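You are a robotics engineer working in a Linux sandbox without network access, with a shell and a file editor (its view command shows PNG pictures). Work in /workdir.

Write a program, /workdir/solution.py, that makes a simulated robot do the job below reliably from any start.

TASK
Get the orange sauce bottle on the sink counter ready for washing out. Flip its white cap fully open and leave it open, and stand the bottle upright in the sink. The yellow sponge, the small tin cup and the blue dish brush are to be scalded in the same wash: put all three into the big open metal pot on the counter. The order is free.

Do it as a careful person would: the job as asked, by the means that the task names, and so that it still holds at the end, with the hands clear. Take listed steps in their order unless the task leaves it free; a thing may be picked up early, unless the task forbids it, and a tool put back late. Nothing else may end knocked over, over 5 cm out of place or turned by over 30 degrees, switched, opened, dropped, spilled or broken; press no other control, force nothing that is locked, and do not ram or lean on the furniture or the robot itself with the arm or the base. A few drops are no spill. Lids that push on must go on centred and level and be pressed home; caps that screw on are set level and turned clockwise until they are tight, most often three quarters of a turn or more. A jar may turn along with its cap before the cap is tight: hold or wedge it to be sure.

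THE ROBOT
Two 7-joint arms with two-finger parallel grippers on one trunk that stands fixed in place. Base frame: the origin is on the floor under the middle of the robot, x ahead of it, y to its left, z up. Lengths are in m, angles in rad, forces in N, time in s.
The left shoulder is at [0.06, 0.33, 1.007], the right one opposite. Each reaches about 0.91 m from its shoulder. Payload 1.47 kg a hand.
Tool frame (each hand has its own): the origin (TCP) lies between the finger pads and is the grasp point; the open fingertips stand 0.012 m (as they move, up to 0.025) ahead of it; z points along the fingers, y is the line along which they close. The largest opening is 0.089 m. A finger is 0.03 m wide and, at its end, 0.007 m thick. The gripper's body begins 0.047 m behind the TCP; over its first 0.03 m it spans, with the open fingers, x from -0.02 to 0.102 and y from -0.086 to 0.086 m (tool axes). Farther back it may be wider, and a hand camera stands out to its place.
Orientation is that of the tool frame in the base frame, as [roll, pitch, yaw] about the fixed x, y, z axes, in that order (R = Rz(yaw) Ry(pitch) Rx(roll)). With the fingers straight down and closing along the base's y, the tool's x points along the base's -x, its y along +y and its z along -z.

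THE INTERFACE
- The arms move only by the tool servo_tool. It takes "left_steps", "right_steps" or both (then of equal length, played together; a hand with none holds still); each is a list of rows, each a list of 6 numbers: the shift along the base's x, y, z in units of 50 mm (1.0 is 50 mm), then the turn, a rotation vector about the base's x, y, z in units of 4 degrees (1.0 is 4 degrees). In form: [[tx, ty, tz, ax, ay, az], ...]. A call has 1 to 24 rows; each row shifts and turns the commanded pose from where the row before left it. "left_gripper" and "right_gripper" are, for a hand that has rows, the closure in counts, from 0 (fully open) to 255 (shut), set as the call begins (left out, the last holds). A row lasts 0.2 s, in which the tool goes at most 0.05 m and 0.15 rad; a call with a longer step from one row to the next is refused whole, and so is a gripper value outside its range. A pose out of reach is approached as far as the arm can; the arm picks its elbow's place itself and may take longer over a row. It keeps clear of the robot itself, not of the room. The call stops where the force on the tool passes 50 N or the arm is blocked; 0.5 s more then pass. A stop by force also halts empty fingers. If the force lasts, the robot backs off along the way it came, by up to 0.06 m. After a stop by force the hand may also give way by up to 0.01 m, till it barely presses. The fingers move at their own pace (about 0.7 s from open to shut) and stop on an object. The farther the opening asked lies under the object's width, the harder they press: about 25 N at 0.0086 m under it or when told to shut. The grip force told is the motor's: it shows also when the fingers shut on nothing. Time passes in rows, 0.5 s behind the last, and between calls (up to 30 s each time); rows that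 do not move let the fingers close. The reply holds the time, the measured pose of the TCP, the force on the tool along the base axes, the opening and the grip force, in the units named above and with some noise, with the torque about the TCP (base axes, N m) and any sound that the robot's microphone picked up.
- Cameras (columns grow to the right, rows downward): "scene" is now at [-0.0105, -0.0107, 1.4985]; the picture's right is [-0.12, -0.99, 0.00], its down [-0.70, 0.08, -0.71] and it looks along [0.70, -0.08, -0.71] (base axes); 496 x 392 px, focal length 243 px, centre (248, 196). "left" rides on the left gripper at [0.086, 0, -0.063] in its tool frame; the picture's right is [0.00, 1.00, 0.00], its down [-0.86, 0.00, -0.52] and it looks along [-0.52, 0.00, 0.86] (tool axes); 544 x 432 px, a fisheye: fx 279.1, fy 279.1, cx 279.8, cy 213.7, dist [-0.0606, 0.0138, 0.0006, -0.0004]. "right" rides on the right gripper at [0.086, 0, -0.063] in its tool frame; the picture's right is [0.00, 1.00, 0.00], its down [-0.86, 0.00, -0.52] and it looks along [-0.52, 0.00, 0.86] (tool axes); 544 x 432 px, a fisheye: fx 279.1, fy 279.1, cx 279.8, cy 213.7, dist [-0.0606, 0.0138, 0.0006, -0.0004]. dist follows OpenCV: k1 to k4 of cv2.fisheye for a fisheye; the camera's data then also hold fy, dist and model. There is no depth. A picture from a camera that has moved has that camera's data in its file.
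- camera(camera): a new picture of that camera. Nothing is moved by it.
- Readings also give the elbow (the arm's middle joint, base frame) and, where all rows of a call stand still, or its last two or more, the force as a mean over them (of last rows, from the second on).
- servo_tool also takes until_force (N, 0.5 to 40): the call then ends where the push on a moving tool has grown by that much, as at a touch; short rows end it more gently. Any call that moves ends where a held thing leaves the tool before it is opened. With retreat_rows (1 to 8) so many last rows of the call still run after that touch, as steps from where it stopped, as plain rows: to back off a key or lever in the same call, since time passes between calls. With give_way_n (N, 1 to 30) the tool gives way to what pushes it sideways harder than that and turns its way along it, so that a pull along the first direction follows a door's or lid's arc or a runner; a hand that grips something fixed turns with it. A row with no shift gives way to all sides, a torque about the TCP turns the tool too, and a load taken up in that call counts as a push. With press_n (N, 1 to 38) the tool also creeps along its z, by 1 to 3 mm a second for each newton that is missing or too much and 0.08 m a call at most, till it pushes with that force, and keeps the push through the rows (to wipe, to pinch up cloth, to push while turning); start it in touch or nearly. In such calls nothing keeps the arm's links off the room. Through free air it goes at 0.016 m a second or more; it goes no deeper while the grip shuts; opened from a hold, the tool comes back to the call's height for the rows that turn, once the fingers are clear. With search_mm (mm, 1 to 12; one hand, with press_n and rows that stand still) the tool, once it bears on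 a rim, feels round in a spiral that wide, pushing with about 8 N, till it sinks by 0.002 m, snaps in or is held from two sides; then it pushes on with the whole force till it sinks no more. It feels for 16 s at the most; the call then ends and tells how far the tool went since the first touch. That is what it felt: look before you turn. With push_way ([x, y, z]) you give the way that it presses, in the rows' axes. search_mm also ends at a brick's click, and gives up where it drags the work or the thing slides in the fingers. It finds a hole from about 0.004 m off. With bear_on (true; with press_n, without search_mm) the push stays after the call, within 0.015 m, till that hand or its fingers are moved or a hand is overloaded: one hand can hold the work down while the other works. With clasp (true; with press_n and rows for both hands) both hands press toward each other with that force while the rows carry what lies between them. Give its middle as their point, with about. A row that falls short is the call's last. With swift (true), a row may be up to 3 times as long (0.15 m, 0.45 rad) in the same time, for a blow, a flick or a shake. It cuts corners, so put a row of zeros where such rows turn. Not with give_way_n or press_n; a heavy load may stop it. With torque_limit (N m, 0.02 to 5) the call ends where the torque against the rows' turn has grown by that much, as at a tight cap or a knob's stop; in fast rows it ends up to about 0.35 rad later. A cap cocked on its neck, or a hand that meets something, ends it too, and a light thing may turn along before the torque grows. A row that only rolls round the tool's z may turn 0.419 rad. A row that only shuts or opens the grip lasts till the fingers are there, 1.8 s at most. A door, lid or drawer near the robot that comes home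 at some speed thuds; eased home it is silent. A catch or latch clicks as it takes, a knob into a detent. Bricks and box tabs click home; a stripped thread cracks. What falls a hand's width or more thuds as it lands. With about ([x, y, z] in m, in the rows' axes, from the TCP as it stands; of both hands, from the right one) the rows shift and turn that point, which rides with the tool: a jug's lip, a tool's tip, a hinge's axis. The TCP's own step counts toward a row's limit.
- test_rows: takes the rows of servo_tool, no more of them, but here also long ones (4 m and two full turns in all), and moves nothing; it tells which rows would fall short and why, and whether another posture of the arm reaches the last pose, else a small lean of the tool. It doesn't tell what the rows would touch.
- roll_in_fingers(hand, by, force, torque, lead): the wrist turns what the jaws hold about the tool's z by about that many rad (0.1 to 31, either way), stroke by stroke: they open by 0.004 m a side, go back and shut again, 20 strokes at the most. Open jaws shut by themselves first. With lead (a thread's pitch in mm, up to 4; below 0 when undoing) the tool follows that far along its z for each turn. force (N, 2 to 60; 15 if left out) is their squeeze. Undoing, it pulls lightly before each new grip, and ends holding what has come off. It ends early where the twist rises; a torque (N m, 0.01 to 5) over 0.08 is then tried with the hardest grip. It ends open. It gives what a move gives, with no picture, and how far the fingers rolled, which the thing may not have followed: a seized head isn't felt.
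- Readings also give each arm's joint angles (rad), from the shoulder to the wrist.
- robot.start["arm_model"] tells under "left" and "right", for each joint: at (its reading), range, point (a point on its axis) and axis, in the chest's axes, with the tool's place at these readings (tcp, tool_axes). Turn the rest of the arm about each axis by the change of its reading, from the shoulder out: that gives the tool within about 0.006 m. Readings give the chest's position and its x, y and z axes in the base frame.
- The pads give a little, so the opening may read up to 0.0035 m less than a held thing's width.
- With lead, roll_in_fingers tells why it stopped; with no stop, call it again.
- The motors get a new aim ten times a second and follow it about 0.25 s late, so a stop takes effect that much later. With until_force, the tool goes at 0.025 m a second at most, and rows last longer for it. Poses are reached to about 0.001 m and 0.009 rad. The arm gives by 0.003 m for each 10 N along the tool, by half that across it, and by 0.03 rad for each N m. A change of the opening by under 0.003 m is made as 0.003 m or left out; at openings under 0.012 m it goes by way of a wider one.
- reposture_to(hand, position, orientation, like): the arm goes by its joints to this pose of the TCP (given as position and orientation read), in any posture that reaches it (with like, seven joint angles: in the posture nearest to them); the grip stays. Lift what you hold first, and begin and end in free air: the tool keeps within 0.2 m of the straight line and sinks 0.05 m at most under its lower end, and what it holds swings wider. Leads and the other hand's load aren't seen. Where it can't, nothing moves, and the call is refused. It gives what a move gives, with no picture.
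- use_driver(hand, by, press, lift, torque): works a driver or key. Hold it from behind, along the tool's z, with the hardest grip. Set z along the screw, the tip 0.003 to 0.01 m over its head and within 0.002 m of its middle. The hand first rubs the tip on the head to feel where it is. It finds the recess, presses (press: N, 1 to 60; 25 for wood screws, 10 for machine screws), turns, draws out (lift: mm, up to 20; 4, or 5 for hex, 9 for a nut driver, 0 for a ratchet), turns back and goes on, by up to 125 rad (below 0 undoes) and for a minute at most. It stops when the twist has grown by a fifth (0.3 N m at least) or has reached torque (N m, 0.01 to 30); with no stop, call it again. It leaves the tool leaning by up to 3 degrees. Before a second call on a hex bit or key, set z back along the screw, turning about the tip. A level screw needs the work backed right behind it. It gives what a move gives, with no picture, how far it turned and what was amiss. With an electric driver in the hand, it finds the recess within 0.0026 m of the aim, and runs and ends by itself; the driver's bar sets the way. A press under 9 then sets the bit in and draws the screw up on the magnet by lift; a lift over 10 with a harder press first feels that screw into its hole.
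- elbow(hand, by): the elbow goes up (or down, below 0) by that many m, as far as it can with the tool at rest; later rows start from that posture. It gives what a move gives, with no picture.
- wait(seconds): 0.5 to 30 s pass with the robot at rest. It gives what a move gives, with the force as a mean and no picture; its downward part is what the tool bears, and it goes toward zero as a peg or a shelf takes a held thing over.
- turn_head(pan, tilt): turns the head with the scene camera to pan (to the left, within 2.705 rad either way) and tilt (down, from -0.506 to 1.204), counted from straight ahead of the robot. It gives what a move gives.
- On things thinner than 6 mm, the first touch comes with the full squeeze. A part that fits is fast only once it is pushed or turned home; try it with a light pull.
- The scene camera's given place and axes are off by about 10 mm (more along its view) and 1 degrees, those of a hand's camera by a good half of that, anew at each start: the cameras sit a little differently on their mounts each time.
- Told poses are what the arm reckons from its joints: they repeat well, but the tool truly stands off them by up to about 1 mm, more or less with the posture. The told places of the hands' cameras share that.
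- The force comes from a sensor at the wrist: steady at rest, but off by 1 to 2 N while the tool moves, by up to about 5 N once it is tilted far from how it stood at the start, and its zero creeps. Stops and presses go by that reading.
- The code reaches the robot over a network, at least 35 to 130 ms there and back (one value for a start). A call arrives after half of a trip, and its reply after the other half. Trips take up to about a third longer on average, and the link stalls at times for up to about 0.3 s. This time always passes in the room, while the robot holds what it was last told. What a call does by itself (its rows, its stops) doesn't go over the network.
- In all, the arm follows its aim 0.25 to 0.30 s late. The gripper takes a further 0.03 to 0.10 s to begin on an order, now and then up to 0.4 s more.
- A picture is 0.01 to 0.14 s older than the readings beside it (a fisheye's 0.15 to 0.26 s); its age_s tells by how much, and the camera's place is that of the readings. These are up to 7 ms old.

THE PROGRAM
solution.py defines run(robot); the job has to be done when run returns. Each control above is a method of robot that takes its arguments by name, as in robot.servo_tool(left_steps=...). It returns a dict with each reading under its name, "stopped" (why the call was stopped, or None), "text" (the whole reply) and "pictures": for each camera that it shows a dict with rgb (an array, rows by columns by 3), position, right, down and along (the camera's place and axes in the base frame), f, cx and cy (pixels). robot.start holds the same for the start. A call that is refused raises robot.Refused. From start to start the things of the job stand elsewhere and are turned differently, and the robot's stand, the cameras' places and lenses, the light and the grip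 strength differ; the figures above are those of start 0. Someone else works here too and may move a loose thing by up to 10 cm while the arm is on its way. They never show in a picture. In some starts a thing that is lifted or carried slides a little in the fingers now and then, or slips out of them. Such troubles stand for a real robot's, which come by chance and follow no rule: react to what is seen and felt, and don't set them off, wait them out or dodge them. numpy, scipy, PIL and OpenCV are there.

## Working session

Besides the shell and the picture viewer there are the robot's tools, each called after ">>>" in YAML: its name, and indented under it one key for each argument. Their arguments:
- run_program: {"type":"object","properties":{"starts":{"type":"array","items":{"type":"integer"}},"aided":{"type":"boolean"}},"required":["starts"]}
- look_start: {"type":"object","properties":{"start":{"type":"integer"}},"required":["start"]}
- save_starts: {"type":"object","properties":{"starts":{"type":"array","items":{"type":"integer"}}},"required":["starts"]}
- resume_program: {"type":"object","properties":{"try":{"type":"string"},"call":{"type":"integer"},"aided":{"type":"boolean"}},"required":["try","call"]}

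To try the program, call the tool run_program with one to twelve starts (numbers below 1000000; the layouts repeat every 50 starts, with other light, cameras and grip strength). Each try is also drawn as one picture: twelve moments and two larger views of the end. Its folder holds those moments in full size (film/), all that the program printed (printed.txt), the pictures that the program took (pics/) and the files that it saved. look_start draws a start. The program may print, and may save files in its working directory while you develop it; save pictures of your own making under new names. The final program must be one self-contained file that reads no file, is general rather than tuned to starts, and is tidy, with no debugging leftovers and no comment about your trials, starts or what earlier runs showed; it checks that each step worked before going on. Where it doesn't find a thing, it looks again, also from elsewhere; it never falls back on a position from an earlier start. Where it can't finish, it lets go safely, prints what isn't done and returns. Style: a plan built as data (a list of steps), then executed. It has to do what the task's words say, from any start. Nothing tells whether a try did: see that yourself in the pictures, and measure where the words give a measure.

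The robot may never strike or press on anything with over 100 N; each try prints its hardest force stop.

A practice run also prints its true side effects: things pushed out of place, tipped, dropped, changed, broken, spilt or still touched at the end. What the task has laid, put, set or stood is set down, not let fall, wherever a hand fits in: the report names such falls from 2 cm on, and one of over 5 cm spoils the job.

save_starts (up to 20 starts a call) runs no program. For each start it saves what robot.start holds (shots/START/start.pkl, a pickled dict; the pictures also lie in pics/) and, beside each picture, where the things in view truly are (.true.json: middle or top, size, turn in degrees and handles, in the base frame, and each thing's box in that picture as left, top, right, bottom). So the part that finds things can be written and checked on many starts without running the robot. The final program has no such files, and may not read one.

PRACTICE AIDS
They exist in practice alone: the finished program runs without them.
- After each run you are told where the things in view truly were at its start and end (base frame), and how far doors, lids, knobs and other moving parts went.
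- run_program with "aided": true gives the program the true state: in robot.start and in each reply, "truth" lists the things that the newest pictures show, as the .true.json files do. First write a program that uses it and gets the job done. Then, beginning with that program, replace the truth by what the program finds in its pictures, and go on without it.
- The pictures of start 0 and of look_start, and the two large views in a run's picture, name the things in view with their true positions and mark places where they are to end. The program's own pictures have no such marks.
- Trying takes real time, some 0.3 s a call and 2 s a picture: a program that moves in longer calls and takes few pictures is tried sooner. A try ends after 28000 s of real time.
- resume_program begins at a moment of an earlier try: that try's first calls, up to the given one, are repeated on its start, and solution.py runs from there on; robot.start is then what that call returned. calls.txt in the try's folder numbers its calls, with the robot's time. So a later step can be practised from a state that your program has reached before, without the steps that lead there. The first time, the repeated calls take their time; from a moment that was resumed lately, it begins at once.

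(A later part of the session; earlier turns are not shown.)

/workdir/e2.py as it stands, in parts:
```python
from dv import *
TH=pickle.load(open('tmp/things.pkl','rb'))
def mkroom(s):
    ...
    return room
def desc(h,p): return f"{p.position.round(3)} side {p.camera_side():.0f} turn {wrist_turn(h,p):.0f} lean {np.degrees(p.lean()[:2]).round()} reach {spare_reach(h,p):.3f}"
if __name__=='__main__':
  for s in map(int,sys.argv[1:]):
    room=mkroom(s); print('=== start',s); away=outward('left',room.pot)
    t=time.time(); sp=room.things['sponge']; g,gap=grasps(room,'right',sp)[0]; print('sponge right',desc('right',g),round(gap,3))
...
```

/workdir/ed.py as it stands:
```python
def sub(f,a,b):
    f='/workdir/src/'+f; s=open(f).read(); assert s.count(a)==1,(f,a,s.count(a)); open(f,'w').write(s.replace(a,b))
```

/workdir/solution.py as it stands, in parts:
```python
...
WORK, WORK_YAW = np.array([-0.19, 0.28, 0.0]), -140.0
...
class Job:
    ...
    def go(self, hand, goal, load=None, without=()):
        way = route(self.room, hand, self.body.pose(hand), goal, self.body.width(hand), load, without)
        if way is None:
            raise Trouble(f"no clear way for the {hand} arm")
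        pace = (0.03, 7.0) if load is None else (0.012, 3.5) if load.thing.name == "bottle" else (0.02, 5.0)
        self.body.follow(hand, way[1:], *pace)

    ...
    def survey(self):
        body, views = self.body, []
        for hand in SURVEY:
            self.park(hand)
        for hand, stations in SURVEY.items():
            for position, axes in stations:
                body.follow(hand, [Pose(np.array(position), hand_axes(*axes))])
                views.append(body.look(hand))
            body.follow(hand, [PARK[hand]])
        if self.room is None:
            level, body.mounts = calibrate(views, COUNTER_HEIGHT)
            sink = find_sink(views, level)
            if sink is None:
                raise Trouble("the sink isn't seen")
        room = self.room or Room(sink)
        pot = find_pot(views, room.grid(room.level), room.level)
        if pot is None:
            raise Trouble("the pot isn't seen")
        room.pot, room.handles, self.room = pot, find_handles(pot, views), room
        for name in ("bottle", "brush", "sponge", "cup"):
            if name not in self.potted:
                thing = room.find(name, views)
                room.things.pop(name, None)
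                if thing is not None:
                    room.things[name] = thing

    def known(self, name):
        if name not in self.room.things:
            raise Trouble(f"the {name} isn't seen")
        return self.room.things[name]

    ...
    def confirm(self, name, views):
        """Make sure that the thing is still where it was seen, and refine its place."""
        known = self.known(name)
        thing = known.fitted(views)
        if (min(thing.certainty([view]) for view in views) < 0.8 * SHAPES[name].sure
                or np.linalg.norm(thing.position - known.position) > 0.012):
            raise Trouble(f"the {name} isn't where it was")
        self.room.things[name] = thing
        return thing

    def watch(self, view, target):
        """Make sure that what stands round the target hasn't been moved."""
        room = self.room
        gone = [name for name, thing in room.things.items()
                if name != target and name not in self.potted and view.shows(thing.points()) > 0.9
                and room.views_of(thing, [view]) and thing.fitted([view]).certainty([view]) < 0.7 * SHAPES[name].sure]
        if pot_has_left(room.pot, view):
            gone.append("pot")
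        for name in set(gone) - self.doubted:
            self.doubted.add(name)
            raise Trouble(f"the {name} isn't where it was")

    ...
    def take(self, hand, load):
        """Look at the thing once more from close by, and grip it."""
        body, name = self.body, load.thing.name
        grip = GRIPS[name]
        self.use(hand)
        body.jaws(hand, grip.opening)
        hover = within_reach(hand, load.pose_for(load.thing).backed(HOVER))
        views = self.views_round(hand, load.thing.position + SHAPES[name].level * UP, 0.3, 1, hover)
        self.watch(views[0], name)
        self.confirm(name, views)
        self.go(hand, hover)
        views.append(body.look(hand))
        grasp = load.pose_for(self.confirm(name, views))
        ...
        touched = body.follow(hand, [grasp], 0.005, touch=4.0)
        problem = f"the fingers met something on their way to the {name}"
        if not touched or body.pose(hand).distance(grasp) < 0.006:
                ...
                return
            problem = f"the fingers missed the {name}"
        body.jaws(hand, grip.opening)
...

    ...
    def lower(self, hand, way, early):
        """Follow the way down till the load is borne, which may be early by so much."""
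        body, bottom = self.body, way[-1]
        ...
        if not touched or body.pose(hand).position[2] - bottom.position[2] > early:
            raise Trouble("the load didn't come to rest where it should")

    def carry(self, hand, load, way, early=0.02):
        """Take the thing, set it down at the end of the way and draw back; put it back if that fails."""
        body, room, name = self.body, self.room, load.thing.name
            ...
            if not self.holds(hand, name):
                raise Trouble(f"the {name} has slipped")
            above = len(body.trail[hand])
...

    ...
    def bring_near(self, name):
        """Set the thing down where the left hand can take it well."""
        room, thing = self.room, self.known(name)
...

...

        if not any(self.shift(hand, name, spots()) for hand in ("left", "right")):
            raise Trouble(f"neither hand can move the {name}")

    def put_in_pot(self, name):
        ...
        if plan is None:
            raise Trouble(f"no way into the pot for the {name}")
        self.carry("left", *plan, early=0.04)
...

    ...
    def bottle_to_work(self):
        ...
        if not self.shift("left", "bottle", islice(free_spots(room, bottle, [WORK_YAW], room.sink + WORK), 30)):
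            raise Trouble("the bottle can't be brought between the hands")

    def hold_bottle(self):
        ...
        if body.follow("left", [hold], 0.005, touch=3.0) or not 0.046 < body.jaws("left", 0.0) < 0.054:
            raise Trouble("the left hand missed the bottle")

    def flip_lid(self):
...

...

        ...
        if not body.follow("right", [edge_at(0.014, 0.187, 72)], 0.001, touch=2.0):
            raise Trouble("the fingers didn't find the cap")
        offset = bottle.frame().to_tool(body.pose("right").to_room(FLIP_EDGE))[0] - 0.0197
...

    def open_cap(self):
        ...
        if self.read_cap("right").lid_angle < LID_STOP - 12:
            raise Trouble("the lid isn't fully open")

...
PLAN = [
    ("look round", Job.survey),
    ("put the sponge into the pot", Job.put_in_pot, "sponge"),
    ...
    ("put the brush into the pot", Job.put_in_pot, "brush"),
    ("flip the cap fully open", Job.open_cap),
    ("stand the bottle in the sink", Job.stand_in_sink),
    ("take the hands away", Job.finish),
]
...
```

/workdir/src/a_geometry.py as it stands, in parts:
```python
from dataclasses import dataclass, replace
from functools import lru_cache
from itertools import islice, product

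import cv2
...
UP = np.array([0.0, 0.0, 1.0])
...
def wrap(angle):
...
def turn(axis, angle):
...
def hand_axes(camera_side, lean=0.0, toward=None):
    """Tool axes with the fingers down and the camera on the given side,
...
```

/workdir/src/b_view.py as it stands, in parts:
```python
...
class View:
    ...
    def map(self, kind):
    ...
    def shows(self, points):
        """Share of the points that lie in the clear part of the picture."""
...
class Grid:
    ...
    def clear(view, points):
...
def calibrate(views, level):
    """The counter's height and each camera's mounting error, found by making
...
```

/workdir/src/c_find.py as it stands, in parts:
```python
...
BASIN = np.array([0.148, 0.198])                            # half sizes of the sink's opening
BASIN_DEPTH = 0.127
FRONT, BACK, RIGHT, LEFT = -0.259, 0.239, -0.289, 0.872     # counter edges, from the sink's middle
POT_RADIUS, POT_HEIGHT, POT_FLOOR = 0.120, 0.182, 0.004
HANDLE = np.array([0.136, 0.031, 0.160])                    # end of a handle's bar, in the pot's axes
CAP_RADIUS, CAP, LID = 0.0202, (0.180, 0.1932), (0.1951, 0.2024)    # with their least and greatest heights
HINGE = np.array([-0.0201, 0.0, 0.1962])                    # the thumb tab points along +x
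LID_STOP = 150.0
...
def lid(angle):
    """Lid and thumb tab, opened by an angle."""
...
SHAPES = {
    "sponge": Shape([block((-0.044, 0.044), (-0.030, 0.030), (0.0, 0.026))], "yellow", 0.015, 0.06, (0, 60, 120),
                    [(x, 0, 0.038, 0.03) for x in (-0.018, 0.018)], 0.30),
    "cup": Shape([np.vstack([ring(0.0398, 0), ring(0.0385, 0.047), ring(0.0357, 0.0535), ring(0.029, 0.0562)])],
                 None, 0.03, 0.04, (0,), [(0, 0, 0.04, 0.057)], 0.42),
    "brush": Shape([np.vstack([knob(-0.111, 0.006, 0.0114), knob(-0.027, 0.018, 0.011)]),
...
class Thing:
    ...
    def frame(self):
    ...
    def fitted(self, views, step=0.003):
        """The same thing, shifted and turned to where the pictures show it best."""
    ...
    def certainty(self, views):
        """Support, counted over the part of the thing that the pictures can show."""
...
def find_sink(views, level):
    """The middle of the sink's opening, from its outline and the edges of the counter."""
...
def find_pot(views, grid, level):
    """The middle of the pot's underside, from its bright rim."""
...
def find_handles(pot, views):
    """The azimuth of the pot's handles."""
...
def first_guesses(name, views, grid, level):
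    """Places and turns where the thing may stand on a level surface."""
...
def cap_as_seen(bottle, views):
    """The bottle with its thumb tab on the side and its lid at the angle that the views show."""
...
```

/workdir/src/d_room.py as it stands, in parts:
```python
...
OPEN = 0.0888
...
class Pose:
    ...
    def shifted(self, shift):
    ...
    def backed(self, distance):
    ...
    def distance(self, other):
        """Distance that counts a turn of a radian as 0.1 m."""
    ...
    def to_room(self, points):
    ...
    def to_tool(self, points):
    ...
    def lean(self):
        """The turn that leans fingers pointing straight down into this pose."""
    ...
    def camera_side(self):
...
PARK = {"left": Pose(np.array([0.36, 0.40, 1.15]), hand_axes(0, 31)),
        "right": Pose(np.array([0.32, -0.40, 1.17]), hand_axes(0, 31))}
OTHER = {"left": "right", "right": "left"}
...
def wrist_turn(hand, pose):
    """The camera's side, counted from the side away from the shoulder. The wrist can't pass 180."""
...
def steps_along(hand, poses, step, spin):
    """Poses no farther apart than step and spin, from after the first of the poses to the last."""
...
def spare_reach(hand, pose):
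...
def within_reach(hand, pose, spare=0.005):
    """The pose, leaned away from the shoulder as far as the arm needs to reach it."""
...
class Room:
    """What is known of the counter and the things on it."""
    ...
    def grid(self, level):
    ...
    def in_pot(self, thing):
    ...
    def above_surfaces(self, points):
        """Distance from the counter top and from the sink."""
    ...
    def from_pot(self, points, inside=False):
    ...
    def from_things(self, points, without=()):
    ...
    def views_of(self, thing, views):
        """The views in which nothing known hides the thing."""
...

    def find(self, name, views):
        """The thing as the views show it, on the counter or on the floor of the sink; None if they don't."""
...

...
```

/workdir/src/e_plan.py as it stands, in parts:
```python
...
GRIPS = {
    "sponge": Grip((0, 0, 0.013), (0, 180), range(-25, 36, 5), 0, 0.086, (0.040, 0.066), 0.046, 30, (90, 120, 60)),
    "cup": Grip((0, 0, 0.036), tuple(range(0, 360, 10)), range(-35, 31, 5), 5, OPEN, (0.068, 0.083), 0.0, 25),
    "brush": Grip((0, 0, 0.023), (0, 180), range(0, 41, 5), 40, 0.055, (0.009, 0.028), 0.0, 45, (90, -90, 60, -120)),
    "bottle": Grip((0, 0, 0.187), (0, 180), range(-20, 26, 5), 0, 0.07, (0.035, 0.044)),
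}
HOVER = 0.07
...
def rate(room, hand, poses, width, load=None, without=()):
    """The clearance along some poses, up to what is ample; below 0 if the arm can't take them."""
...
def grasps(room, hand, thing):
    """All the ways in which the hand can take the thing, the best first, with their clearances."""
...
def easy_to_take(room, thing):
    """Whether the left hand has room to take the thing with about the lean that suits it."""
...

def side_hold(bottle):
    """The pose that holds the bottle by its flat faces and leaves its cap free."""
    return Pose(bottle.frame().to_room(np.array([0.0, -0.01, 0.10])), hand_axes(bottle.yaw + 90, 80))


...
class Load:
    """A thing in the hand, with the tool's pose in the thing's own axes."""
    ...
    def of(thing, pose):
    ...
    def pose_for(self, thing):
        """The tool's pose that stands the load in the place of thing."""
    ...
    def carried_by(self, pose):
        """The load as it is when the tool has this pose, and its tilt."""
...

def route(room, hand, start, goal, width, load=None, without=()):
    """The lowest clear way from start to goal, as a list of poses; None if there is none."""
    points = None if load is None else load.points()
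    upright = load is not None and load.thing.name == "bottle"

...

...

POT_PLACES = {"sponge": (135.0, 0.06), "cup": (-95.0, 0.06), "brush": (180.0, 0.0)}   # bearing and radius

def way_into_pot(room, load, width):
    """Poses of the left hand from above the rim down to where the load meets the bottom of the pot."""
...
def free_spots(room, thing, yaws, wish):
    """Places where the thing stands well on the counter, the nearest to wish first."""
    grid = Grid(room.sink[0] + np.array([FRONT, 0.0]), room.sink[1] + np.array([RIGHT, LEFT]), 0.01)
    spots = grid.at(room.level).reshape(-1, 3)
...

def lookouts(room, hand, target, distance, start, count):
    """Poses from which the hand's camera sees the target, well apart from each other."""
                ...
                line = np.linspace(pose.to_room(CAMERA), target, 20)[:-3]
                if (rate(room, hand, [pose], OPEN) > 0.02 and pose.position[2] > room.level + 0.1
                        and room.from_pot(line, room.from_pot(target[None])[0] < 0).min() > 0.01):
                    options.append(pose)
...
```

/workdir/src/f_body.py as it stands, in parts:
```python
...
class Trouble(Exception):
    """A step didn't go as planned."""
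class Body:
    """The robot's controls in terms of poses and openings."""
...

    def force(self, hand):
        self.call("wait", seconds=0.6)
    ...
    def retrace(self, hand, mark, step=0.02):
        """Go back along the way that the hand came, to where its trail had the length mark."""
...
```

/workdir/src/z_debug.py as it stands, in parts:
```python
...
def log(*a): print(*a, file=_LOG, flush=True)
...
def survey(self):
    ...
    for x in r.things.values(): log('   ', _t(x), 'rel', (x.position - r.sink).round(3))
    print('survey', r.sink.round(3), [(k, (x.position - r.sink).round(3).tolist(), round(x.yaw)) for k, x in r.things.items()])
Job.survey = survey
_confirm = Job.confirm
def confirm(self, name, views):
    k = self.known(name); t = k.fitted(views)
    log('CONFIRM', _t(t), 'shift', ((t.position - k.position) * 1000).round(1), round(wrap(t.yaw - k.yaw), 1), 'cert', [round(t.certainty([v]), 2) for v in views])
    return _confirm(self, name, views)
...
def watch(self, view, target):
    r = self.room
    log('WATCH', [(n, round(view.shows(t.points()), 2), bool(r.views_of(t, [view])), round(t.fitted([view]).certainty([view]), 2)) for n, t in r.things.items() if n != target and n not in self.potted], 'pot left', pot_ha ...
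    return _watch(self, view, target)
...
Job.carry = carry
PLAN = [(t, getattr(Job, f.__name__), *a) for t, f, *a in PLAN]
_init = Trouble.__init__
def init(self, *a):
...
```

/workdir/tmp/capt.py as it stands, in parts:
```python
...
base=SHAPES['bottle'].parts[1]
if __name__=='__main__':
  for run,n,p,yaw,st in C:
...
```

```bash
cd /workdir; python3 - <<'E'
from ed import sub
s=open('src/d_room.py').read()
i=s.index('    def find(self, name, views)')
s=s[:i]+'''    def could_stand(self, thing):
        on_drain = thing.name == "cup" and np.linalg.norm(thing.position - self.sink - DRAIN) < 0.03
        return (abs(self.above_surfaces(thing.position[None])[0]) < 0.001 and not on_drain and not self.in_pot(thing)
                and self.from_things(thing.position[None] + 0.01 * UP, [thing.name])[0] > 0)

    def find(self, name, views):
        """The thing as the views show it, on the counter or else in the sink; None if they don't."""
        for level in (self.level, self.level - BASIN_DEPTH):
            found = []
            for xy, yaw in first_guesses(name, views, self.grid(level), level):
                thing = Thing(name, np.r_[xy, level], yaw)
                showing = self.views_of(thing, views)
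                if len(showing) >= 2 and self.could_stand(thing):
                    thing = thing.fitted(showing, 0.005)
                    showing = self.views_of(thing, views)
                    if len(showing) >= 2 and self.could_stand(thing) and thing.certainty(showing) > SHAPES[name].sure:
                        found.append(((thing.certainty(showing) - 0.2) * np.sqrt(len(showing)), thing))
            if found:
                return max(found, key=lambda entry: entry[0])[1]
        return None
'''
open('src/d_room.py','w').write(s)
sub('c_find.py','''BASIN_DEPTH = 0.127
''','''BASIN_DEPTH = 0.127
DRAIN = np.array([0.047, 0.004, -BASIN_DEPTH])
''')
sub('c_find.py','''FRONT, BACK, RIGHT, LEFT = -0.259, 0.239, -0.289, 0.872     # counter edges, from the sink's middle
''','''FRONT, BACK, RIGHT, LEFT = -0.259, 0.239, -0.289, 0.872     # counter edges, from the sink's middle
TOWEL = 0.56                                                # where the tea towel begins, on the left
''')
# e_plan
sub('e_plan.py','''range(-25, 36, 5), 0, 0.086, (0.040, 0.066)''','''range(-25, 36, 5), 0, OPEN, (0.040, 0.066)''')
sub('e_plan.py','''POT_PLACES = {"sponge": (135.0, 0.06), "cup": (-95.0, 0.06), "brush": (180.0, 0.0)}''','''POT_PLACES = {"sponge": (135.0, 0.055), "cup": (-95.0, 0.052), "brush": (180.0, 0.0)}''')
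sub('e_plan.py','''room.sink[1] + np.array([RIGHT, LEFT]), 0.01)''','''room.sink[1] + np.array([RIGHT, TOWEL - 0.04]), 0.01)''')
sub('e_plan.py','''def side_hold(bottle):
    """The pose that holds the bottle by its flat faces and leaves its cap free."""
    return Pose(bottle.frame().to_room(np.array([0.0, -0.01, 0.10])), hand_axes(bottle.yaw + 90, 80))
''','''WORK, WORK_YAW = np.array([-0.19, 0.28, 0.0]), -150.0      # the bottle between the hands, from the sink's middle
SIDE_HOVER = 0.045
FLIP_EDGE = np.array([0.015, 0.0, 0.025])                   # upper edge of the shut fingertips, in tool axes
FLIP_START = (0.045, 0.187, 72)                             # that edge's x and z in the bottle's axes, and the lean
FLIP_PATH = [(0.0205, 0.200, 70), (0.020, 0.208, 62), (0.0135, 0.218, 52), (0.002, 0.226, 50),
             (-0.013, 0.232, 50), (-0.027, 0.232, 50)]


def side_hold(bottle):
    """The pose that holds the bottle by its flat faces and leaves its cap free."""
    return Pose(bottle.frame().to_room(np.array([0.0, -0.01, 0.10])), hand_axes(bottle.yaw + 90, 80))


def flip_pose(bottle, x, z, lean):
    """The pose whose shut fingers point at the thumb tab, with their upper edge at x and z in the bottle's axes."""
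    axes = hand_axes(bottle.yaw + 180, lean)
    return Pose(bottle.frame().to_room(np.array([x, 0.0, z])) - axes @ FLIP_EDGE, axes)


def ready_to_flip(room, bottle):
    """Whether the left hand has room to hold the bottle while the right one flips its lid."""
    hold = side_hold(bottle)
    return (abs(wrap(bottle.yaw - WORK_YAW)) < 10 and np.linalg.norm(bottle.position - room.sink - WORK) < 0.08
            and rate(room, "left", [hold, hold.backed(SIDE_HOVER)], OPEN, without=["bottle"]) > 0.012
            and rate(room, "right", [flip_pose(bottle, *stage) for stage in (FLIP_START, FLIP_PATH[-1])],
                     0.0, without=["bottle"]) > 0.012)
''')
sub('e_plan.py','''def lookouts(room, hand, target, distance, start, count):''','''def lookouts(room, hand, target, distance, start, count, height):''')
sub('e_plan.py','''pose.position[2] > room.level + 0.1
''','''pose.position[2] > room.level + height
''')
sub('f_body.py','''    def force(self, hand):''','''    def squeezes(self, hand):
        return self.reading[f"{hand}_grasp_force"] > 1.5

    def force(self, hand):''')
E
cat > src/g_job.py <<'E'


# ---------------------------------------------------------------- the job

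COUNTER_HEIGHT = 0.83
SURVEY = {  # place of the hand; camera side, lean and where to
    "left": [((0.36, 0.40, 1.15), (0, 31, 0)), ((0.60, 0.42, 1.12), (0, 31, 0)), ((0.50, 0.30, 1.13), (80, 10, 0)),
             ((0.55, 0.15, 1.13), (-110, 10, -20)), ((0.50, 0.05, 1.15), (-25, 60, -25))],
    "right": [((0.36, -0.25, 1.15), (0, 31, 0)), ((0.58, -0.22, 1.10), (0, 31, 0)),
              ((0.48, -0.15, 1.10), (-70, 10, 20)), ((0.48, -0.22, 1.10), (80, 10, 0))],
}
ABOVE_ALL = 0.28                            # height over the counter at which the hand clears all things
SEARCH = [(-0.12, 0.65), (0.08, 0.55), (-0.18, 0.35), (-0.18, 0.1), (0.08, 0.15), (-0.15, -0.15)]
RELAY = np.array([-0.21, 0.15, 0.0])        # where both hands reach well; all three from the sink's middle
SINK_PLACES = [(-0.035, 0.0), (-0.05, -0.03), (-0.045, 0.04), (-0.02, -0.08), (-0.02, 0.08)]
LIFT = 0.015


class Job:
    def __init__(self, robot):
        self.body, self.room = Body(robot), None
        self.surveyed = self.flipped = self.stood = False
        self.potted, self.doubted = set(), set()

    # ---- getting about

    def go(self, hand, goal, load=None):
        way = route(self.room, hand, self.body.pose(hand), goal, self.body.width(hand), load)
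        if way is None:
            raise Trouble(f"no clear way for the {hand} arm")
        if load is None:
            self.body.follow(hand, way[1:])
        elif load.thing.name != "bottle":
            self.body.follow(hand, way[1:], 0.02, 5.0)
        elif self.body.follow(hand, way[1:], 0.005, 2.0, touch=3.0):
            raise Trouble("the bottle has touched something")

    def rise(self, hand):
        pose = self.body.pose(hand)
        climb_by = max(0.0, self.room.level + ABOVE_ALL - pose.position[2])
        self.body.follow(hand, [within_reach(hand, pose.shifted(climb_by * UP))], 0.02)

    def park(self, hand):
        if self.body.pose(hand).distance(PARK[hand]) < 0.005:
            return
        try:
            if self.room is not None:
                self.go(hand, PARK[hand])
        except Trouble:
            self.rise(hand)
        self.body.reposture(hand, PARK[hand])

    def use(self, hand):
        self.park(OTHER[hand])

    def nearer_hand(self, place):
        return "left" if place[1] - self.room.sink[1] > WORK[1] + 0.05 else "right"

    # ---- looking

    def survey(self):
        body, views = self.body, []
        for hand in PARK:
            body.jaws(hand, OPEN)
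        self.clear_hands()
        for hand, stations in SURVEY.items():
            for position, axes in stations:
                body.follow(hand, [Pose(np.array(position), hand_axes(*axes))])
                views.append(body.look(hand))
            body.follow(hand, [PARK[hand]])
        if self.room is None:
            level, body.mounts = calibrate(views, COUNTER_HEIGHT)
            sink = find_sink(views, level)
            if sink is None:
                raise Trouble("the sink isn't seen")
        room = self.room or Room(sink)
        pot = find_pot(views, room.grid(room.level), room.level)
        if pot is None:
            raise Trouble("the pot isn't seen")
        moved = 0.0 if room.pot is None else pot - room.pot
        room.things = {name: replace(room.things[name], position=room.things[name].position + moved)
                       for name in self.potted}
        room.pot, room.handles, self.room = pot, find_handles(pot, views), room
        for name in ("bottle", "brush", "sponge", "cup"):
            if name not in self.potted:
                self.note(room.find(name, views))
        self.surveyed = True

    def note(self, thing):
        if thing is not None:
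            self.room.things[thing.name] = replace(thing, lid_angle=LID_STOP * (thing.name == "bottle" and self.flipped))

    def known(self, name):
        """The thing; if it hasn't been seen yet, it is looked for from other places."""
        for place in self.room.sink + np.pad(SEARCH, ((0, 0), (0, 1))):
            if name not in self.room.things:
                views = self.views_round(self.nearer_hand(place), place, 0.4, 3, height=ABOVE_ALL)
                self.note(self.room.find(name, views) if views else None)
        if name not in self.room.things:
            raise Trouble(f"the {name} isn't seen")
        return self.room.things[name]

    def views_round(self, hand, target, distance, count, near=None, height=0.1):
        self.use(hand)
        views = []
        for pose in lookouts(self.room, hand, target, distance, near or self.body.pose(hand), count, height):
            self.go(hand, pose)
            views.append(self.body.look(hand))
        return views

    def confirm(self, name, views):
        """Make sure that the thing is still where it was seen, and refine its place."""
        if not views:
            raise Trouble(f"there is no place to look at the {name} from")
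        known = self.room.things[name]
        thing = known.fitted(views)
        if (min(thing.certainty([view]) for view in views) < 0.8 * SHAPES[name].sure
                or np.linalg.norm(thing.position - known.position) > 0.012):
            raise Trouble(f"the {name} isn't where it was")
        self.room.things[name] = thing
        return thing

    def watch(self, view, target):
        """Make sure that what stands round the target hasn't been moved."""
        room = self.room
        gone = [name for name, thing in room.things.items()
                if name != target and name not in self.potted and view.shows(thing.points()) > 0.9
                and room.views_of(thing, [view]) and thing.fitted([view]).certainty([view]) < 0.7 * SHAPES[name].sure]
        if pot_has_left(room.pot, view):
            gone.append("pot")
        for name in set(gone) - self.doubted:
            self.doubted.add(name)
            raise Trouble(f"the {name} isn't where it was")

    # ---- taking and setting down

    def take(self, hand, load):
        """Look at the thing once more from close by, and grip it."""
        body, name = self.body, load.thing.name
        grip = GRIPS[name]
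        body.jaws(hand, grip.opening)
        hover = within_reach(hand, load.pose_for(load.thing).backed(HOVER))
        views = self.views_round(hand, load.thing.position + SHAPES[name].level * UP, 0.3, 1, hover)
        self.confirm(name, views)
        self.watch(views[0], name)
        self.go(hand, hover)
        views.append(body.look(hand))
        grasp = load.pose_for(self.confirm(name, views))
        mark = len(body.trail[hand])
        body.follow(hand, [within_reach(hand, grasp.backed(0.8 * HOVER))])
        touched = body.follow(hand, [grasp], 0.005, touch=4.0)
        problem = f"the fingers met something on their way to the {name}"
        if not touched or body.pose(hand).distance(grasp) < 0.006:
            body.jaws(hand, grip.squeeze)
            if self.holds(hand, name):
                return
            problem = f"the fingers missed the {name}"
        body.jaws(hand, grip.opening)
        body.retrace(hand, mark)
        raise Trouble(problem)

    def holds(self, hand, name):
        least, greatest = GRIPS[name].widths
        return least < self.body.width(hand) < greatest and self.body.squeezes(hand)

    def lower(self, hand, way, early):
        """Follow the way down till the load is borne, which may be early by so much."""
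        body, bottom = self.body, way[-1]
        touched = (body.follow(hand, [*way[:-1], bottom.shifted(0.012 * UP)], 0.005, touch=4.0)
                   or body.follow(hand, [bottom.shifted(-0.012 * UP)], 0.002, touch=3.0))
        if not touched or body.pose(hand).position[2] - bottom.position[2] > early:
            raise Trouble("the load didn't come to rest where it should")

    def let_go(self, hand, name, mark):
        """Open the fingers and draw them back; out of the pot along the trail, which entered it at mark."""
        body = self.body
        body.jaws(hand, GRIPS[name].opening)
        if self.room.from_pot(body.pose(hand).position[None])[0] < 0.03:
            body.retrace(hand, mark)
        else:
            body.follow(hand, [within_reach(hand, body.pose(hand).backed(HOVER))], 0.015)

    def carry(self, hand, load, way, early=0.02):
        """Take the thing, set it down at the end of the way and draw back; put it back if that fails."""
        body, room, name = self.body, self.room, load.thing.name
        self.take(hand, load)
        origin = body.pose(hand)
        body.trail[hand].clear()
        lifted = above = 0
        try:
            body.follow(hand, [origin.shifted(LIFT * UP)], 0.005)
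            lifted = above = len(body.trail[hand])
            self.go(hand, way[0], load)
            above = len(body.trail[hand])
            if not self.holds(hand, name):
                raise Trouble(f"the {name} has slipped")
            if name != "bottle" and pot_has_left(room.pot, body.look(hand)) and "pot" not in self.doubted:
                self.doubted.add("pot")
                raise Trouble("the pot isn't where it was")
            self.lower(hand, way, early)
        except Trouble:
            if self.holds(hand, name):
                body.retrace(hand, lifted)
                body.follow(hand, [origin.shifted(-0.005 * UP)], 0.002, touch=3.0)
            self.let_go(hand, name, above)
            raise
        thing, rest = (load.carried_by(pose)[0] for pose in (body.pose(hand), way[-1]))
        level = room.level + POT_FLOOR if room.in_pot(thing) else rest.position[2]
        room.things[name] = replace(thing, position=np.r_[thing.position[:2], level])
        self.let_go(hand, name, above)

    def shift(self, name, spots):
        """Move a thing to the first of the spots that a hand can bring it to."""
        room, thing = self.room, self.known(name)
        first = self.nearer_hand(thing.position)
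        for hand in (first, OTHER[first]):
            loads = [Load.of(thing, pose) for pose, _ in grasps(room, hand, thing)[:12]]
            for spot, load in product(spots, loads):
                pose = load.pose_for(spot)
                top = pose.shifted((room.level + LIFT - spot.position[2]) * UP)
                if rate(room, hand, [top, pose, pose.backed(HOVER)], GRIPS[name].opening, without=[name]) > 0.012:
                    self.carry(hand, load, [top, pose])
                    return True
        return False

    # ---- the three things for the pot

    def plan_for_pot(self, name):
        room, thing = self.room, self.known(name)
        for pose, _ in grasps(room, "left", thing)[:12:3]:
            load = Load.of(thing, pose)
            way = way_into_pot(room, load, GRIPS[name].opening)
            if way is not None and load.carried_by(way[-1])[1] < GRIPS[name].tilt:
                return load, way
        return None

    def bring_near(self, name):
        """Set the thing down where the left hand can take it well."""
        room, thing = self.room, self.known(name)
        wish = thing.position if grasps(room, "left", thing) else room.sink + RELAY
        spots = (spot for spot in islice(free_spots(room, thing, GRIPS[name].yaws, wish), 400)
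                 if np.linalg.norm(spot.position - thing.position) > 0.03 and easy_to_take(room, spot))
        if not self.shift(name, list(islice(spots, 20))):
            raise Trouble(f"neither hand can move the {name}")

    def look_into_pot(self, name):
        views = self.views_round("left", self.room.pot + POT_FLOOR * UP, 0.42, 2, height=ABOVE_ALL)
        return any(seen_in_pot(name, self.room.pot, view) for view in views)

    def put_in_pot(self, name):
        room = self.room
        if name not in room.things and self.look_into_pot(name):
            room.things[name] = Thing(name, room.pot + POT_FLOOR * UP, 0.0)
        else:
            plan = self.plan_for_pot(name)
            if plan is None:
                self.bring_near(name)
                plan = self.plan_for_pot(name)
            if plan is None:
                raise Trouble(f"no way into the pot for the {name}")
            self.carry("left", *plan, early=0.04)
            if not (seen_in_pot(name, room.pot, self.body.look("left")) or self.look_into_pot(name)):
                raise Trouble(f"the {name} isn't seen in the pot")
        self.potted.add(name)

    # ---- the bottle

    def read_cap(self):
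        cap = self.known("bottle").position + CAP[0] * UP
        views = self.views_round(self.nearer_hand(cap), cap, 0.2, 3)
        self.room.things["bottle"] = cap_as_seen(self.confirm("bottle", views), views)
        return self.room.things["bottle"]

    def bottle_to_work(self):
        room = self.room
        spots = islice(free_spots(room, room.things["bottle"], [WORK_YAW], room.sink + WORK), 100)
        if not self.shift("bottle", [spot for spot in spots if ready_to_flip(room, spot)][:10]):
            raise Trouble("the bottle can't be brought between the hands")

    def hold_bottle(self):
        body, bottle = self.body, self.room.things["bottle"]
        body.jaws("left", OPEN)
        views = self.views_round("left", bottle.position + SHAPES["bottle"].level * UP, 0.26, 1)
        self.go("left", side_hold(self.confirm("bottle", views)).backed(SIDE_HOVER))
        hold = side_hold(self.confirm("bottle", [*views, body.look("left")]))
        body.follow("left", [hold.backed(SIDE_HOVER)])
        if body.follow("left", [hold], 0.005, touch=3.0) or not 0.046 < body.jaws("left", 0.0) < 0.054:
            self.release_bottle()
            raise Trouble("the left hand missed the bottle")

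    def release_bottle(self):
        self.body.jaws("left", OPEN)
        self.body.follow("left", [self.body.pose("left").backed(SIDE_HOVER)], 0.015)
        self.rise("left")

    def flip_lid(self):
        """Find the cap by touch, push its tab up and over, and go on till the lid is felt at its stop."""
        body, bottle = self.body, self.room.things["bottle"]
        body.jaws("right", 0.0)
        self.go("right", flip_pose(bottle, 0.07, 0.24, 55))
        body.follow("right", [flip_pose(bottle, *FLIP_START), flip_pose(bottle, 0.03, *FLIP_START[1:])], 0.01, 4.0)
        if not body.follow("right", [flip_pose(bottle, 0.014, *FLIP_START[1:])], 0.001, touch=2.0):
            body.follow("right", [flip_pose(bottle, *FLIP_START), flip_pose(bottle, 0.07, 0.24, 55)], 0.01, 4.0)
            raise Trouble("the fingers didn't find the cap")
        offset = bottle.frame().to_tool(body.pose("right").to_room(FLIP_EDGE))[0] - 0.0197
        body.follow("right", [flip_pose(bottle, x + offset, z, lean) for x, z, lean in FLIP_PATH], 0.002, 2.0)
        rest = body.force("right")
        for angle in range(116, 176, 4):
            swing = turn((0, -1, 0), angle)
            x, _, z = HINGE + swing @ (0.038, 0, 0)
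            body.follow("right", [flip_pose(bottle, x + offset, z, 50)], 0.002)
            if (rest - body.force("right")) @ bottle.frame().axes @ swing @ UP > 2.0:
                break
        body.follow("right", [flip_pose(bottle, x + 0.012, z + 0.018, 50), flip_pose(bottle, 0.03, 0.27, 50)], 0.01)
        self.room.things["bottle"] = replace(bottle, lid_angle=LID_STOP)

    def open_cap(self):
        if not ready_to_flip(self.room, self.read_cap()):
            self.bottle_to_work()
        self.hold_bottle()
        try:
            self.flip_lid()
        finally:
            self.release_bottle()
        if self.read_cap().lid_angle < LID_STOP - 12:
            raise Trouble("the lid isn't fully open")
        self.flipped, self.stood = True, False

    def stand_in_sink(self):
        room, bottle = self.room, self.known("bottle")
        if bottle.position[2] > room.level - BASIN_DEPTH / 2:
            floor = room.sink - BASIN_DEPTH * UP
            spots = [replace(bottle, position=floor + (x, y, 0), yaw=bottle.yaw + angle)
                     for angle in (-25, 0, 25, -90, 90) for x, y in SINK_PLACES]
            if not self.shift("bottle", spots):
                self.bottle_to_work()
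                raise Trouble("the bottle couldn't be brought into the sink from where it stood")
        self.flipped &= self.read_cap().lid_angle > LID_STOP - 30
        self.stood = True

    def clear_hands(self):
        for hand in PARK:
            self.park(hand)


@dataclass
class Step:
    title: str
    action: Callable
    is_done: Callable


PLAN = [
    Step("look round", Job.survey, lambda job: job.surveyed),
    *(Step(f"put the {name} into the pot", partial(Job.put_in_pot, name=name), lambda job, name=name: name in job.potted)
      for name in ("sponge", "cup", "brush")),
    Step("flip the cap fully open", Job.open_cap, lambda job: job.flipped),
    Step("stand the bottle in the sink", Job.stand_in_sink, lambda job: job.stood),
    Step("take the hands away", Job.clear_hands,
         lambda job: all(job.body.pose(hand).distance(PARK[hand]) < 0.02 for hand in PARK)),
]
ATTEMPTS = 4
ROUNDS = 40


def run(robot):
    """Always do the first step that isn't done; after any trouble, the room has to be looked at anew."""
    job, failures = Job(robot), Counter()
    for _ in range(ROUNDS):
        steps = [step for step in PLAN if not step.is_done(job) and failures[step.title] < ATTEMPTS]
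        if not steps or failures[PLAN[0].title] == ATTEMPTS:
            break
        try:
            steps[0].action(job)
        except Trouble as trouble:
            print(f"Trouble in the step '{steps[0].title}': {trouble}")
            failures[steps[0].title] += 1
            job.surveyed = False
    for step in PLAN[1:]:
        if not step.is_done(job):
            print(f"Not done: {step.title}")
E
python3 - <<'E'
from ed import sub
sub('a_geometry.py','''from dataclasses import dataclass, replace
from functools import lru_cache
from itertools import islice, product
''','''from collections import Counter
from dataclasses import dataclass, replace
from functools import lru_cache, partial
from itertools import islice, product
from typing import Callable
''')
sub('e_plan.py','''def route(room, hand, start, goal, width, load=None, without=()):
    """The lowest clear way from start to goal, as a list of poses; None if there is none."""
    points = None if load is None else load.points()
''','''def route(room, hand, start, goal, width, load=None):
    """The lowest clear way from start to goal, as a list of poses; None if there is none."""
    points, without = (None, []) if load is None else (load.points(), [load.thing.name])
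''')
sub('z_debug.py','''PLAN = [(t, getattr(Job, f.__name__), *a) for t, f, *a in PLAN]
''','''PLAN[0].action = Job.survey
_sip = seen_in_pot
def seen_in_pot(*a):
    r = _sip(*a); log('INPOT', a[0], r); return r
_phl = pot_has_left
def pot_has_left(*a):
    r = _phl(*a); log('POTLEFT', r); return r
''')
sub('z_debug.py','''    k = self.known(name); t = k.fitted(views)
''','''    if not views: return _confirm(self, name, views)
    k = self.room.things[name]; t = k.fitted(views)
''')
sub('z_debug.py',""", 'pot left', pot_has_left(r.pot, view))""",")")
sub('z_debug.py','''    print('survey', r.sink.round(3), [(k, (x.position - r.sink).round(3).tolist(), round(x.yaw)) for k, x in r.things.items()])''','''    print('survey', round(self.body.reading['clock']), r.sink[:2].round(2), *[f"{k[:2]} {(x.position - r.sink).round(3)[:2]} {x.yaw:.0f}" for k, x in r.things.items() if k not in self.potted])''')
E
cat > fake.py <<'E'
from dv import *
import dv, xlib
TH=pickle.load(open('tmp/things.pkl','rb'))
def desc(h,p): return f"{p.position.round(3)} side {p.camera_side():.0f} turn {wrist_turn(h,p):.0f} lean {np.degrees(p.lean()[:2]).round()} reach {spare_reach(h,p):.3f}"
class FB(Body):
    def __init__(s): s.p=dict(PARK); s.w={'left':OPEN,'right':OPEN}; s.trail={'left':[],'right':[]}; s.held=None; s.len=0; s.minreach=1; s.maxreach=0; s.mounts={}
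    def pose(s,h): return s.p[h]
    def width(s,h): return s.w[h]
    def force(s,h): return np.zeros(3)
    def look(s,h): return 1
    def jaws(s,h,o): s.w[h]=max(o,s.held or 0) ; s.held=None; return s.w[h]
    def reposture(s,h,p): s.p[h]=p
    def follow(s,h,poses,step=0.03,spin=7,touch=None):
        st=steps_along(h,[s.p[h],*poses],max(step,0.01),spin); s.trail[h]+=[s.p[h]]+st; s.p[h]=poses[-1]; s.len+=len(st)
        s.minreach=min(s.minreach,*(spare_reach(h,p) for p in st)); s.maxreach=max(s.maxreach,*(spare_reach(h,p) for p in st))
        return step==0.001
class FJ(Job):
    verbose=True
    def survey(s): s.surveyed=True
    def confirm(s,name,views):
        if not views: raise Trouble('no lookout '+name)
        s.body.held=0.05 if name=='bottle' else np.mean(GRIPS[name].widths); return s.known(name)
    def watch(s,*a): pass
    def holds(s,*a): return True
    def lower(s,h,way,early): s.body.follow(h,way)
    def carry(s,h,load,way,*a,**k):
        s.moves.append(load.thing.name[:2]+h[0].upper())
        if s.verbose:
            th,tilt=load.carried_by(way[-1])
            print('  ',load.thing.name,h,'grasp',desc(h,load.pose_for(load.thing)),'\n        end',desc(h,way[-1]),'tilt %.0f'%tilt,'rel',(th.position-s.room.sink).round(3))
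        Job.carry(s,h,load,way,*a,**k)
dv.cap_as_seen=lambda b,v:b
dv.seen_in_pot=lambda *a:True
dv.pot_has_left=lambda *a:False
def mk(s):
    T=TH[s]; room=Room(T['sink']); room.pot=T['pot']; room.handles=130
    for n in ('bottle','brush','sponge'): room.things[n]=Thing(n,*T[n])
    room.things['cup']=Thing('cup',T['sink']+[-0.025,0.542,0],0)
    j=FJ.__new__(FJ); Job.__init__(j,type('R',(),{'start':None})); j.body=FB(); j.room=room; j.surveyed=True; j.moves=[]
    return j
def play(j):
    bad=[]
    for step in PLAN[1:]:
      for k in range(2):
        try: step.action(j); break
        except Trouble as t:
            bad.append(f'{step.title}: {t}'); j.body=FB()
    return bad
if __name__=='__main__':
    for s in map(int,sys.argv[1:]):
        t=time.time(); j=mk(s); print('== start',s,j.room.sink); bad=play(j); print(bad,'reach %.3f %.3f'%(j.body.minreach,j.body.maxreach),round(time.time()-t))
E
./build.sh; python3 fake.py 0 1 2 4 7
```

```text
1522 solution.py
== start 0 [ 0.716  -0.274   0.8313]
   sponge right grasp [ 0.53  -0.49   0.861] side 60 turn 75 lean [-9.  5.] reach 0.196 
        end [ 0.507 -0.151  0.861] side 90 turn 64 lean [-10.   0.] reach 0.203 tilt 0 rel [-0.209  0.121  0.   ]
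   sponge left grasp [ 0.507 -0.153  0.859] side -90 turn -43 lean [ 0. -0.] reach 0.050 
        end [0.703 0.13  0.869] side -65 turn -45 lean [9. 4.] reach 0.004 tilt 10 rel [-0.015  0.408  0.011]
   cup left grasp [0.692 0.269 0.873] side 60 turn 61 lean [-13.   7.] reach 0.040 
        end [0.704 0.044 0.882] side 71 turn 88 lean [-23.   7.] reach 0.005 tilt 9 rel [-0.014  0.311  0.01 ]
   brush left grasp [0.486 0.033 0.865] side 85 turn 130 lean [40. -4.] reach 0.085 
        end [0.726 0.085 0.928] side 6 turn 27 lean [ 0. -9.] reach 0.024 tilt 31 rel [-0.     0.357  0.064]
   bottle left grasp [0.53  0.229 1.029] side -91 turn -78 lean [ 0. -0.] reach 0.154 
        end [0.527 0.007 1.029] side -150 turn -115 lean [ 0. -0.] reach 0.079 tilt 0 rel [-0.189  0.281  0.   ]
   bottle right grasp [0.526 0.007 1.029] side 30 turn -6 lean [ 2. -4.] reach 0.095 
        end [ 0.68  -0.274  0.902] side 5 turn -0 lean [ 0. -5.] reach 0.098 tilt 0 rel [-0.035  0.    -0.127]
[] reach 0.004 0.396 8
== start 1 [ 0.768  -0.174   0.8283]
   sponge right grasp [ 0.584 -0.394  0.858] side 62 turn 66 lean [-9.  5.] reach 0.160 
        end [ 0.559 -0.081  0.858] side 90 turn 60 lean [-10.   0.] reach 0.127 tilt 0 rel [-0.209  0.091  0.   ]
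   sponge left grasp [ 0.559 -0.083  0.856] side -90 turn -50 lean [ 0. -0.] reach 0.060 
        end [0.746 0.227 0.862] side -45 turn -34 lean [10.  1.] reach 0.000 tilt 11 rel [-0.023  0.406  0.007]
   cup left grasp [0.742 0.37  0.869] side 110 turn 101 lean [-19.  -7.] reach 0.043 
        end [0.754 0.144 0.882] side 49 turn 58 lean [-24.   1.] reach 0.006 tilt 15 rel [-0.007  0.31   0.014]
   brush left grasp [0.561 0.089 0.862] side 90 turn 126 lean [40. -0.] reach 0.061 
        end [0.777 0.186 0.925] side -36 turn -26 lean [-6. -7.] reach 0.000 tilt 31 rel [0.001 0.366 0.064]
   bottle left grasp [0.548 0.286 1.026] side -10 turn -4 lean [ 0. -0.] reach 0.148 
        end [0.579 0.107 1.026] side 30 turn 53 lean [ 0. -0.] reach 0.083 tilt 0 rel [-0.189  0.281  0.   ]
   bottle right grasp [0.577 0.106 1.026] side 30 turn -11 lean [ 5. -9.] reach 0.027 
        end [ 0.731 -0.174  0.899] side 5 turn -8 lean [  1. -10.] reach 0.055 tilt 0 rel [-0.035  0.    -0.127]
[] reach 0.000 0.344 8
== start 2 [ 0.718 -0.326  0.83 ]
   sponge right grasp [ 0.532 -0.544  0.861] side 58 turn 77 lean [-13.   8.] reach 0.173 
        end [ 0.509 -0.232  0.861] side 90 turn 72 lean [-15.   0.] reach 0.224 tilt 0 rel [-0.209  0.091  0.   ]
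   sponge left grasp [ 0.509 -0.234  0.859] side -90 turn -39 lean [-5.  0.] reach 0.005 
        end [0.707 0.079 0.869] side -59 turn -35 lean [10. -1.] reach 0.000 tilt 14 rel [-0.012  0.411  0.011]
   cup left grasp [0.694 0.218 0.871] side 70 turn 74 lean [-19.   7.] reach 0.042 
        end [ 0.716 -0.009  0.881] side 113 turn 135 lean [-22.   2.] reach 0.000 tilt 10 rel [-0.007  0.313  0.011]
   brush left grasp [ 0.512 -0.061  0.864] side 90 turn 138 lean [35. -0.] reach 0.003 
        end [0.727 0.037 0.923] side 10 turn 34 lean [-2. -7.] reach -0.002 tilt 29 rel [0.   0.36 0.06]
   bottle left grasp [0.497 0.187 1.028] side 3 turn 21 lean [ 0. -0.] reach 0.172 
        end [ 0.529 -0.045  1.028] side 30 turn 69 lean [ 0. -0.] reach 0.051 tilt 0 rel [-0.189  0.281  0.   ]
   bottle right grasp [ 0.528 -0.045  1.028] side 30 turn -1 lean [ 2. -4.] reach 0.120 
        end [ 0.682 -0.326  0.901] side 5 turn 5 lean [ 0. -5.] reach 0.098 tilt 0 rel [-0.035  0.    -0.127]
[] reach -0.002 0.424 8
== start 4 [ 0.618  -0.226   0.8289]
   sponge right grasp [ 0.431 -0.442  0.859] side 61 turn 72 lean [-9.  5.] reach 0.300 
        end [ 0.409 -0.133  0.859] side 90 turn 56 lean [-10.   0.] reach 0.276 tilt 0 rel [-0.209  0.091  0.   ]
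   sponge left grasp [ 0.409 -0.135  0.856] side -90 turn -37 lean [ 0. -0.] reach 0.126 
        end [0.603 0.18  0.867] side -64 turn -46 lean [9. 4.] reach 0.112 tilt 10 rel [-0.017  0.41   0.011]
   cup left grasp [0.594 0.318 0.87 ] side 70 turn 65 lean [-19.   7.] reach 0.135 
        end [0.604 0.087 0.874] side 66 turn 83 lean [-18.   8.] reach 0.101 tilt 0 rel [-0.015  0.311  0.004]
   brush left grasp [0.394 0.052 0.863] side 93 turn 142 lean [35.  2.] reach 0.154 
        end [0.627 0.14  0.916] side 60 turn 82 lean [ 8. -5.] reach 0.103 tilt 25 rel [0.006 0.359 0.053]
   bottle left grasp [0.429 0.28  1.027] side -90 turn -83 lean [ 0. -0.] reach 0.241 
        end [0.429 0.055 1.027] side -150 turn -113 lean [ 0. -0.] reach 0.172 tilt 0 rel [-0.189  0.281  0.   ]
   bottle right grasp [0.428 0.055 1.027] side 30 turn -17 lean [ 2. -4.] reach 0.133 
        end [ 0.582 -0.226  0.9  ] side 5 turn -6 lean [ 0. -5.] reach 0.185 tilt 0 rel [-0.035  0.    -0.127]
[] reach 0.008 0.472 7
== start 7 [ 0.668 -0.326  0.83 ]
   sponge right grasp [ 0.482 -0.544  0.86 ] side 58 turn 79 lean [-13.   8.] reach 0.219 
        end [ 0.459 -0.232  0.86 ] side 90 turn 69 lean [-15.   0.] reach 0.268 tilt 0 rel [-0.209  0.091  0.   ]
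   sponge left grasp [ 0.459 -0.235  0.857] side -90 turn -35 lean [ 0. -0.] reach 0.017 
        end [0.657 0.083 0.868] side -68 turn -43 lean [10.  2.] reach 0.033 tilt 10 rel [-0.012  0.413  0.011]
   cup left grasp [0.643 0.218 0.871] side 80 turn 83 lean [-25.   4.] reach 0.102 
        end [ 0.644 -0.015  0.882] side 67 turn 93 lean [-12.  13.] reach 0.001 tilt 12 rel [-0.027  0.317  0.012]
   brush left grasp [ 0.461 -0.062  0.864] side 90 turn 142 lean [40. -0.] reach 0.017 
        end [0.676 0.037 0.927] side 43 turn 71 lean [ 6. -7.] reach 0.027 tilt 31 rel [0.    0.356 0.064]
   bottle left grasp [0.436 0.142 1.028] side -4 turn 23 lean [ 0. -0.] reach 0.204 
        end [ 0.479 -0.045  1.028] side 30 turn 72 lean [ 0. -0.] reach 0.085 tilt 0 rel [-0.189  0.281  0.   ]
   bottle right grasp [ 0.478 -0.045  1.028] side 30 turn -4 lean [ 2. -4.] reach 0.155 
        end [ 0.632 -0.326  0.901] side 5 turn 5 lean [ 0. -5.] reach 0.147 tilt 0 rel [-0.035  0.    -0.127]
[] reach 0.001 0.465 12
```

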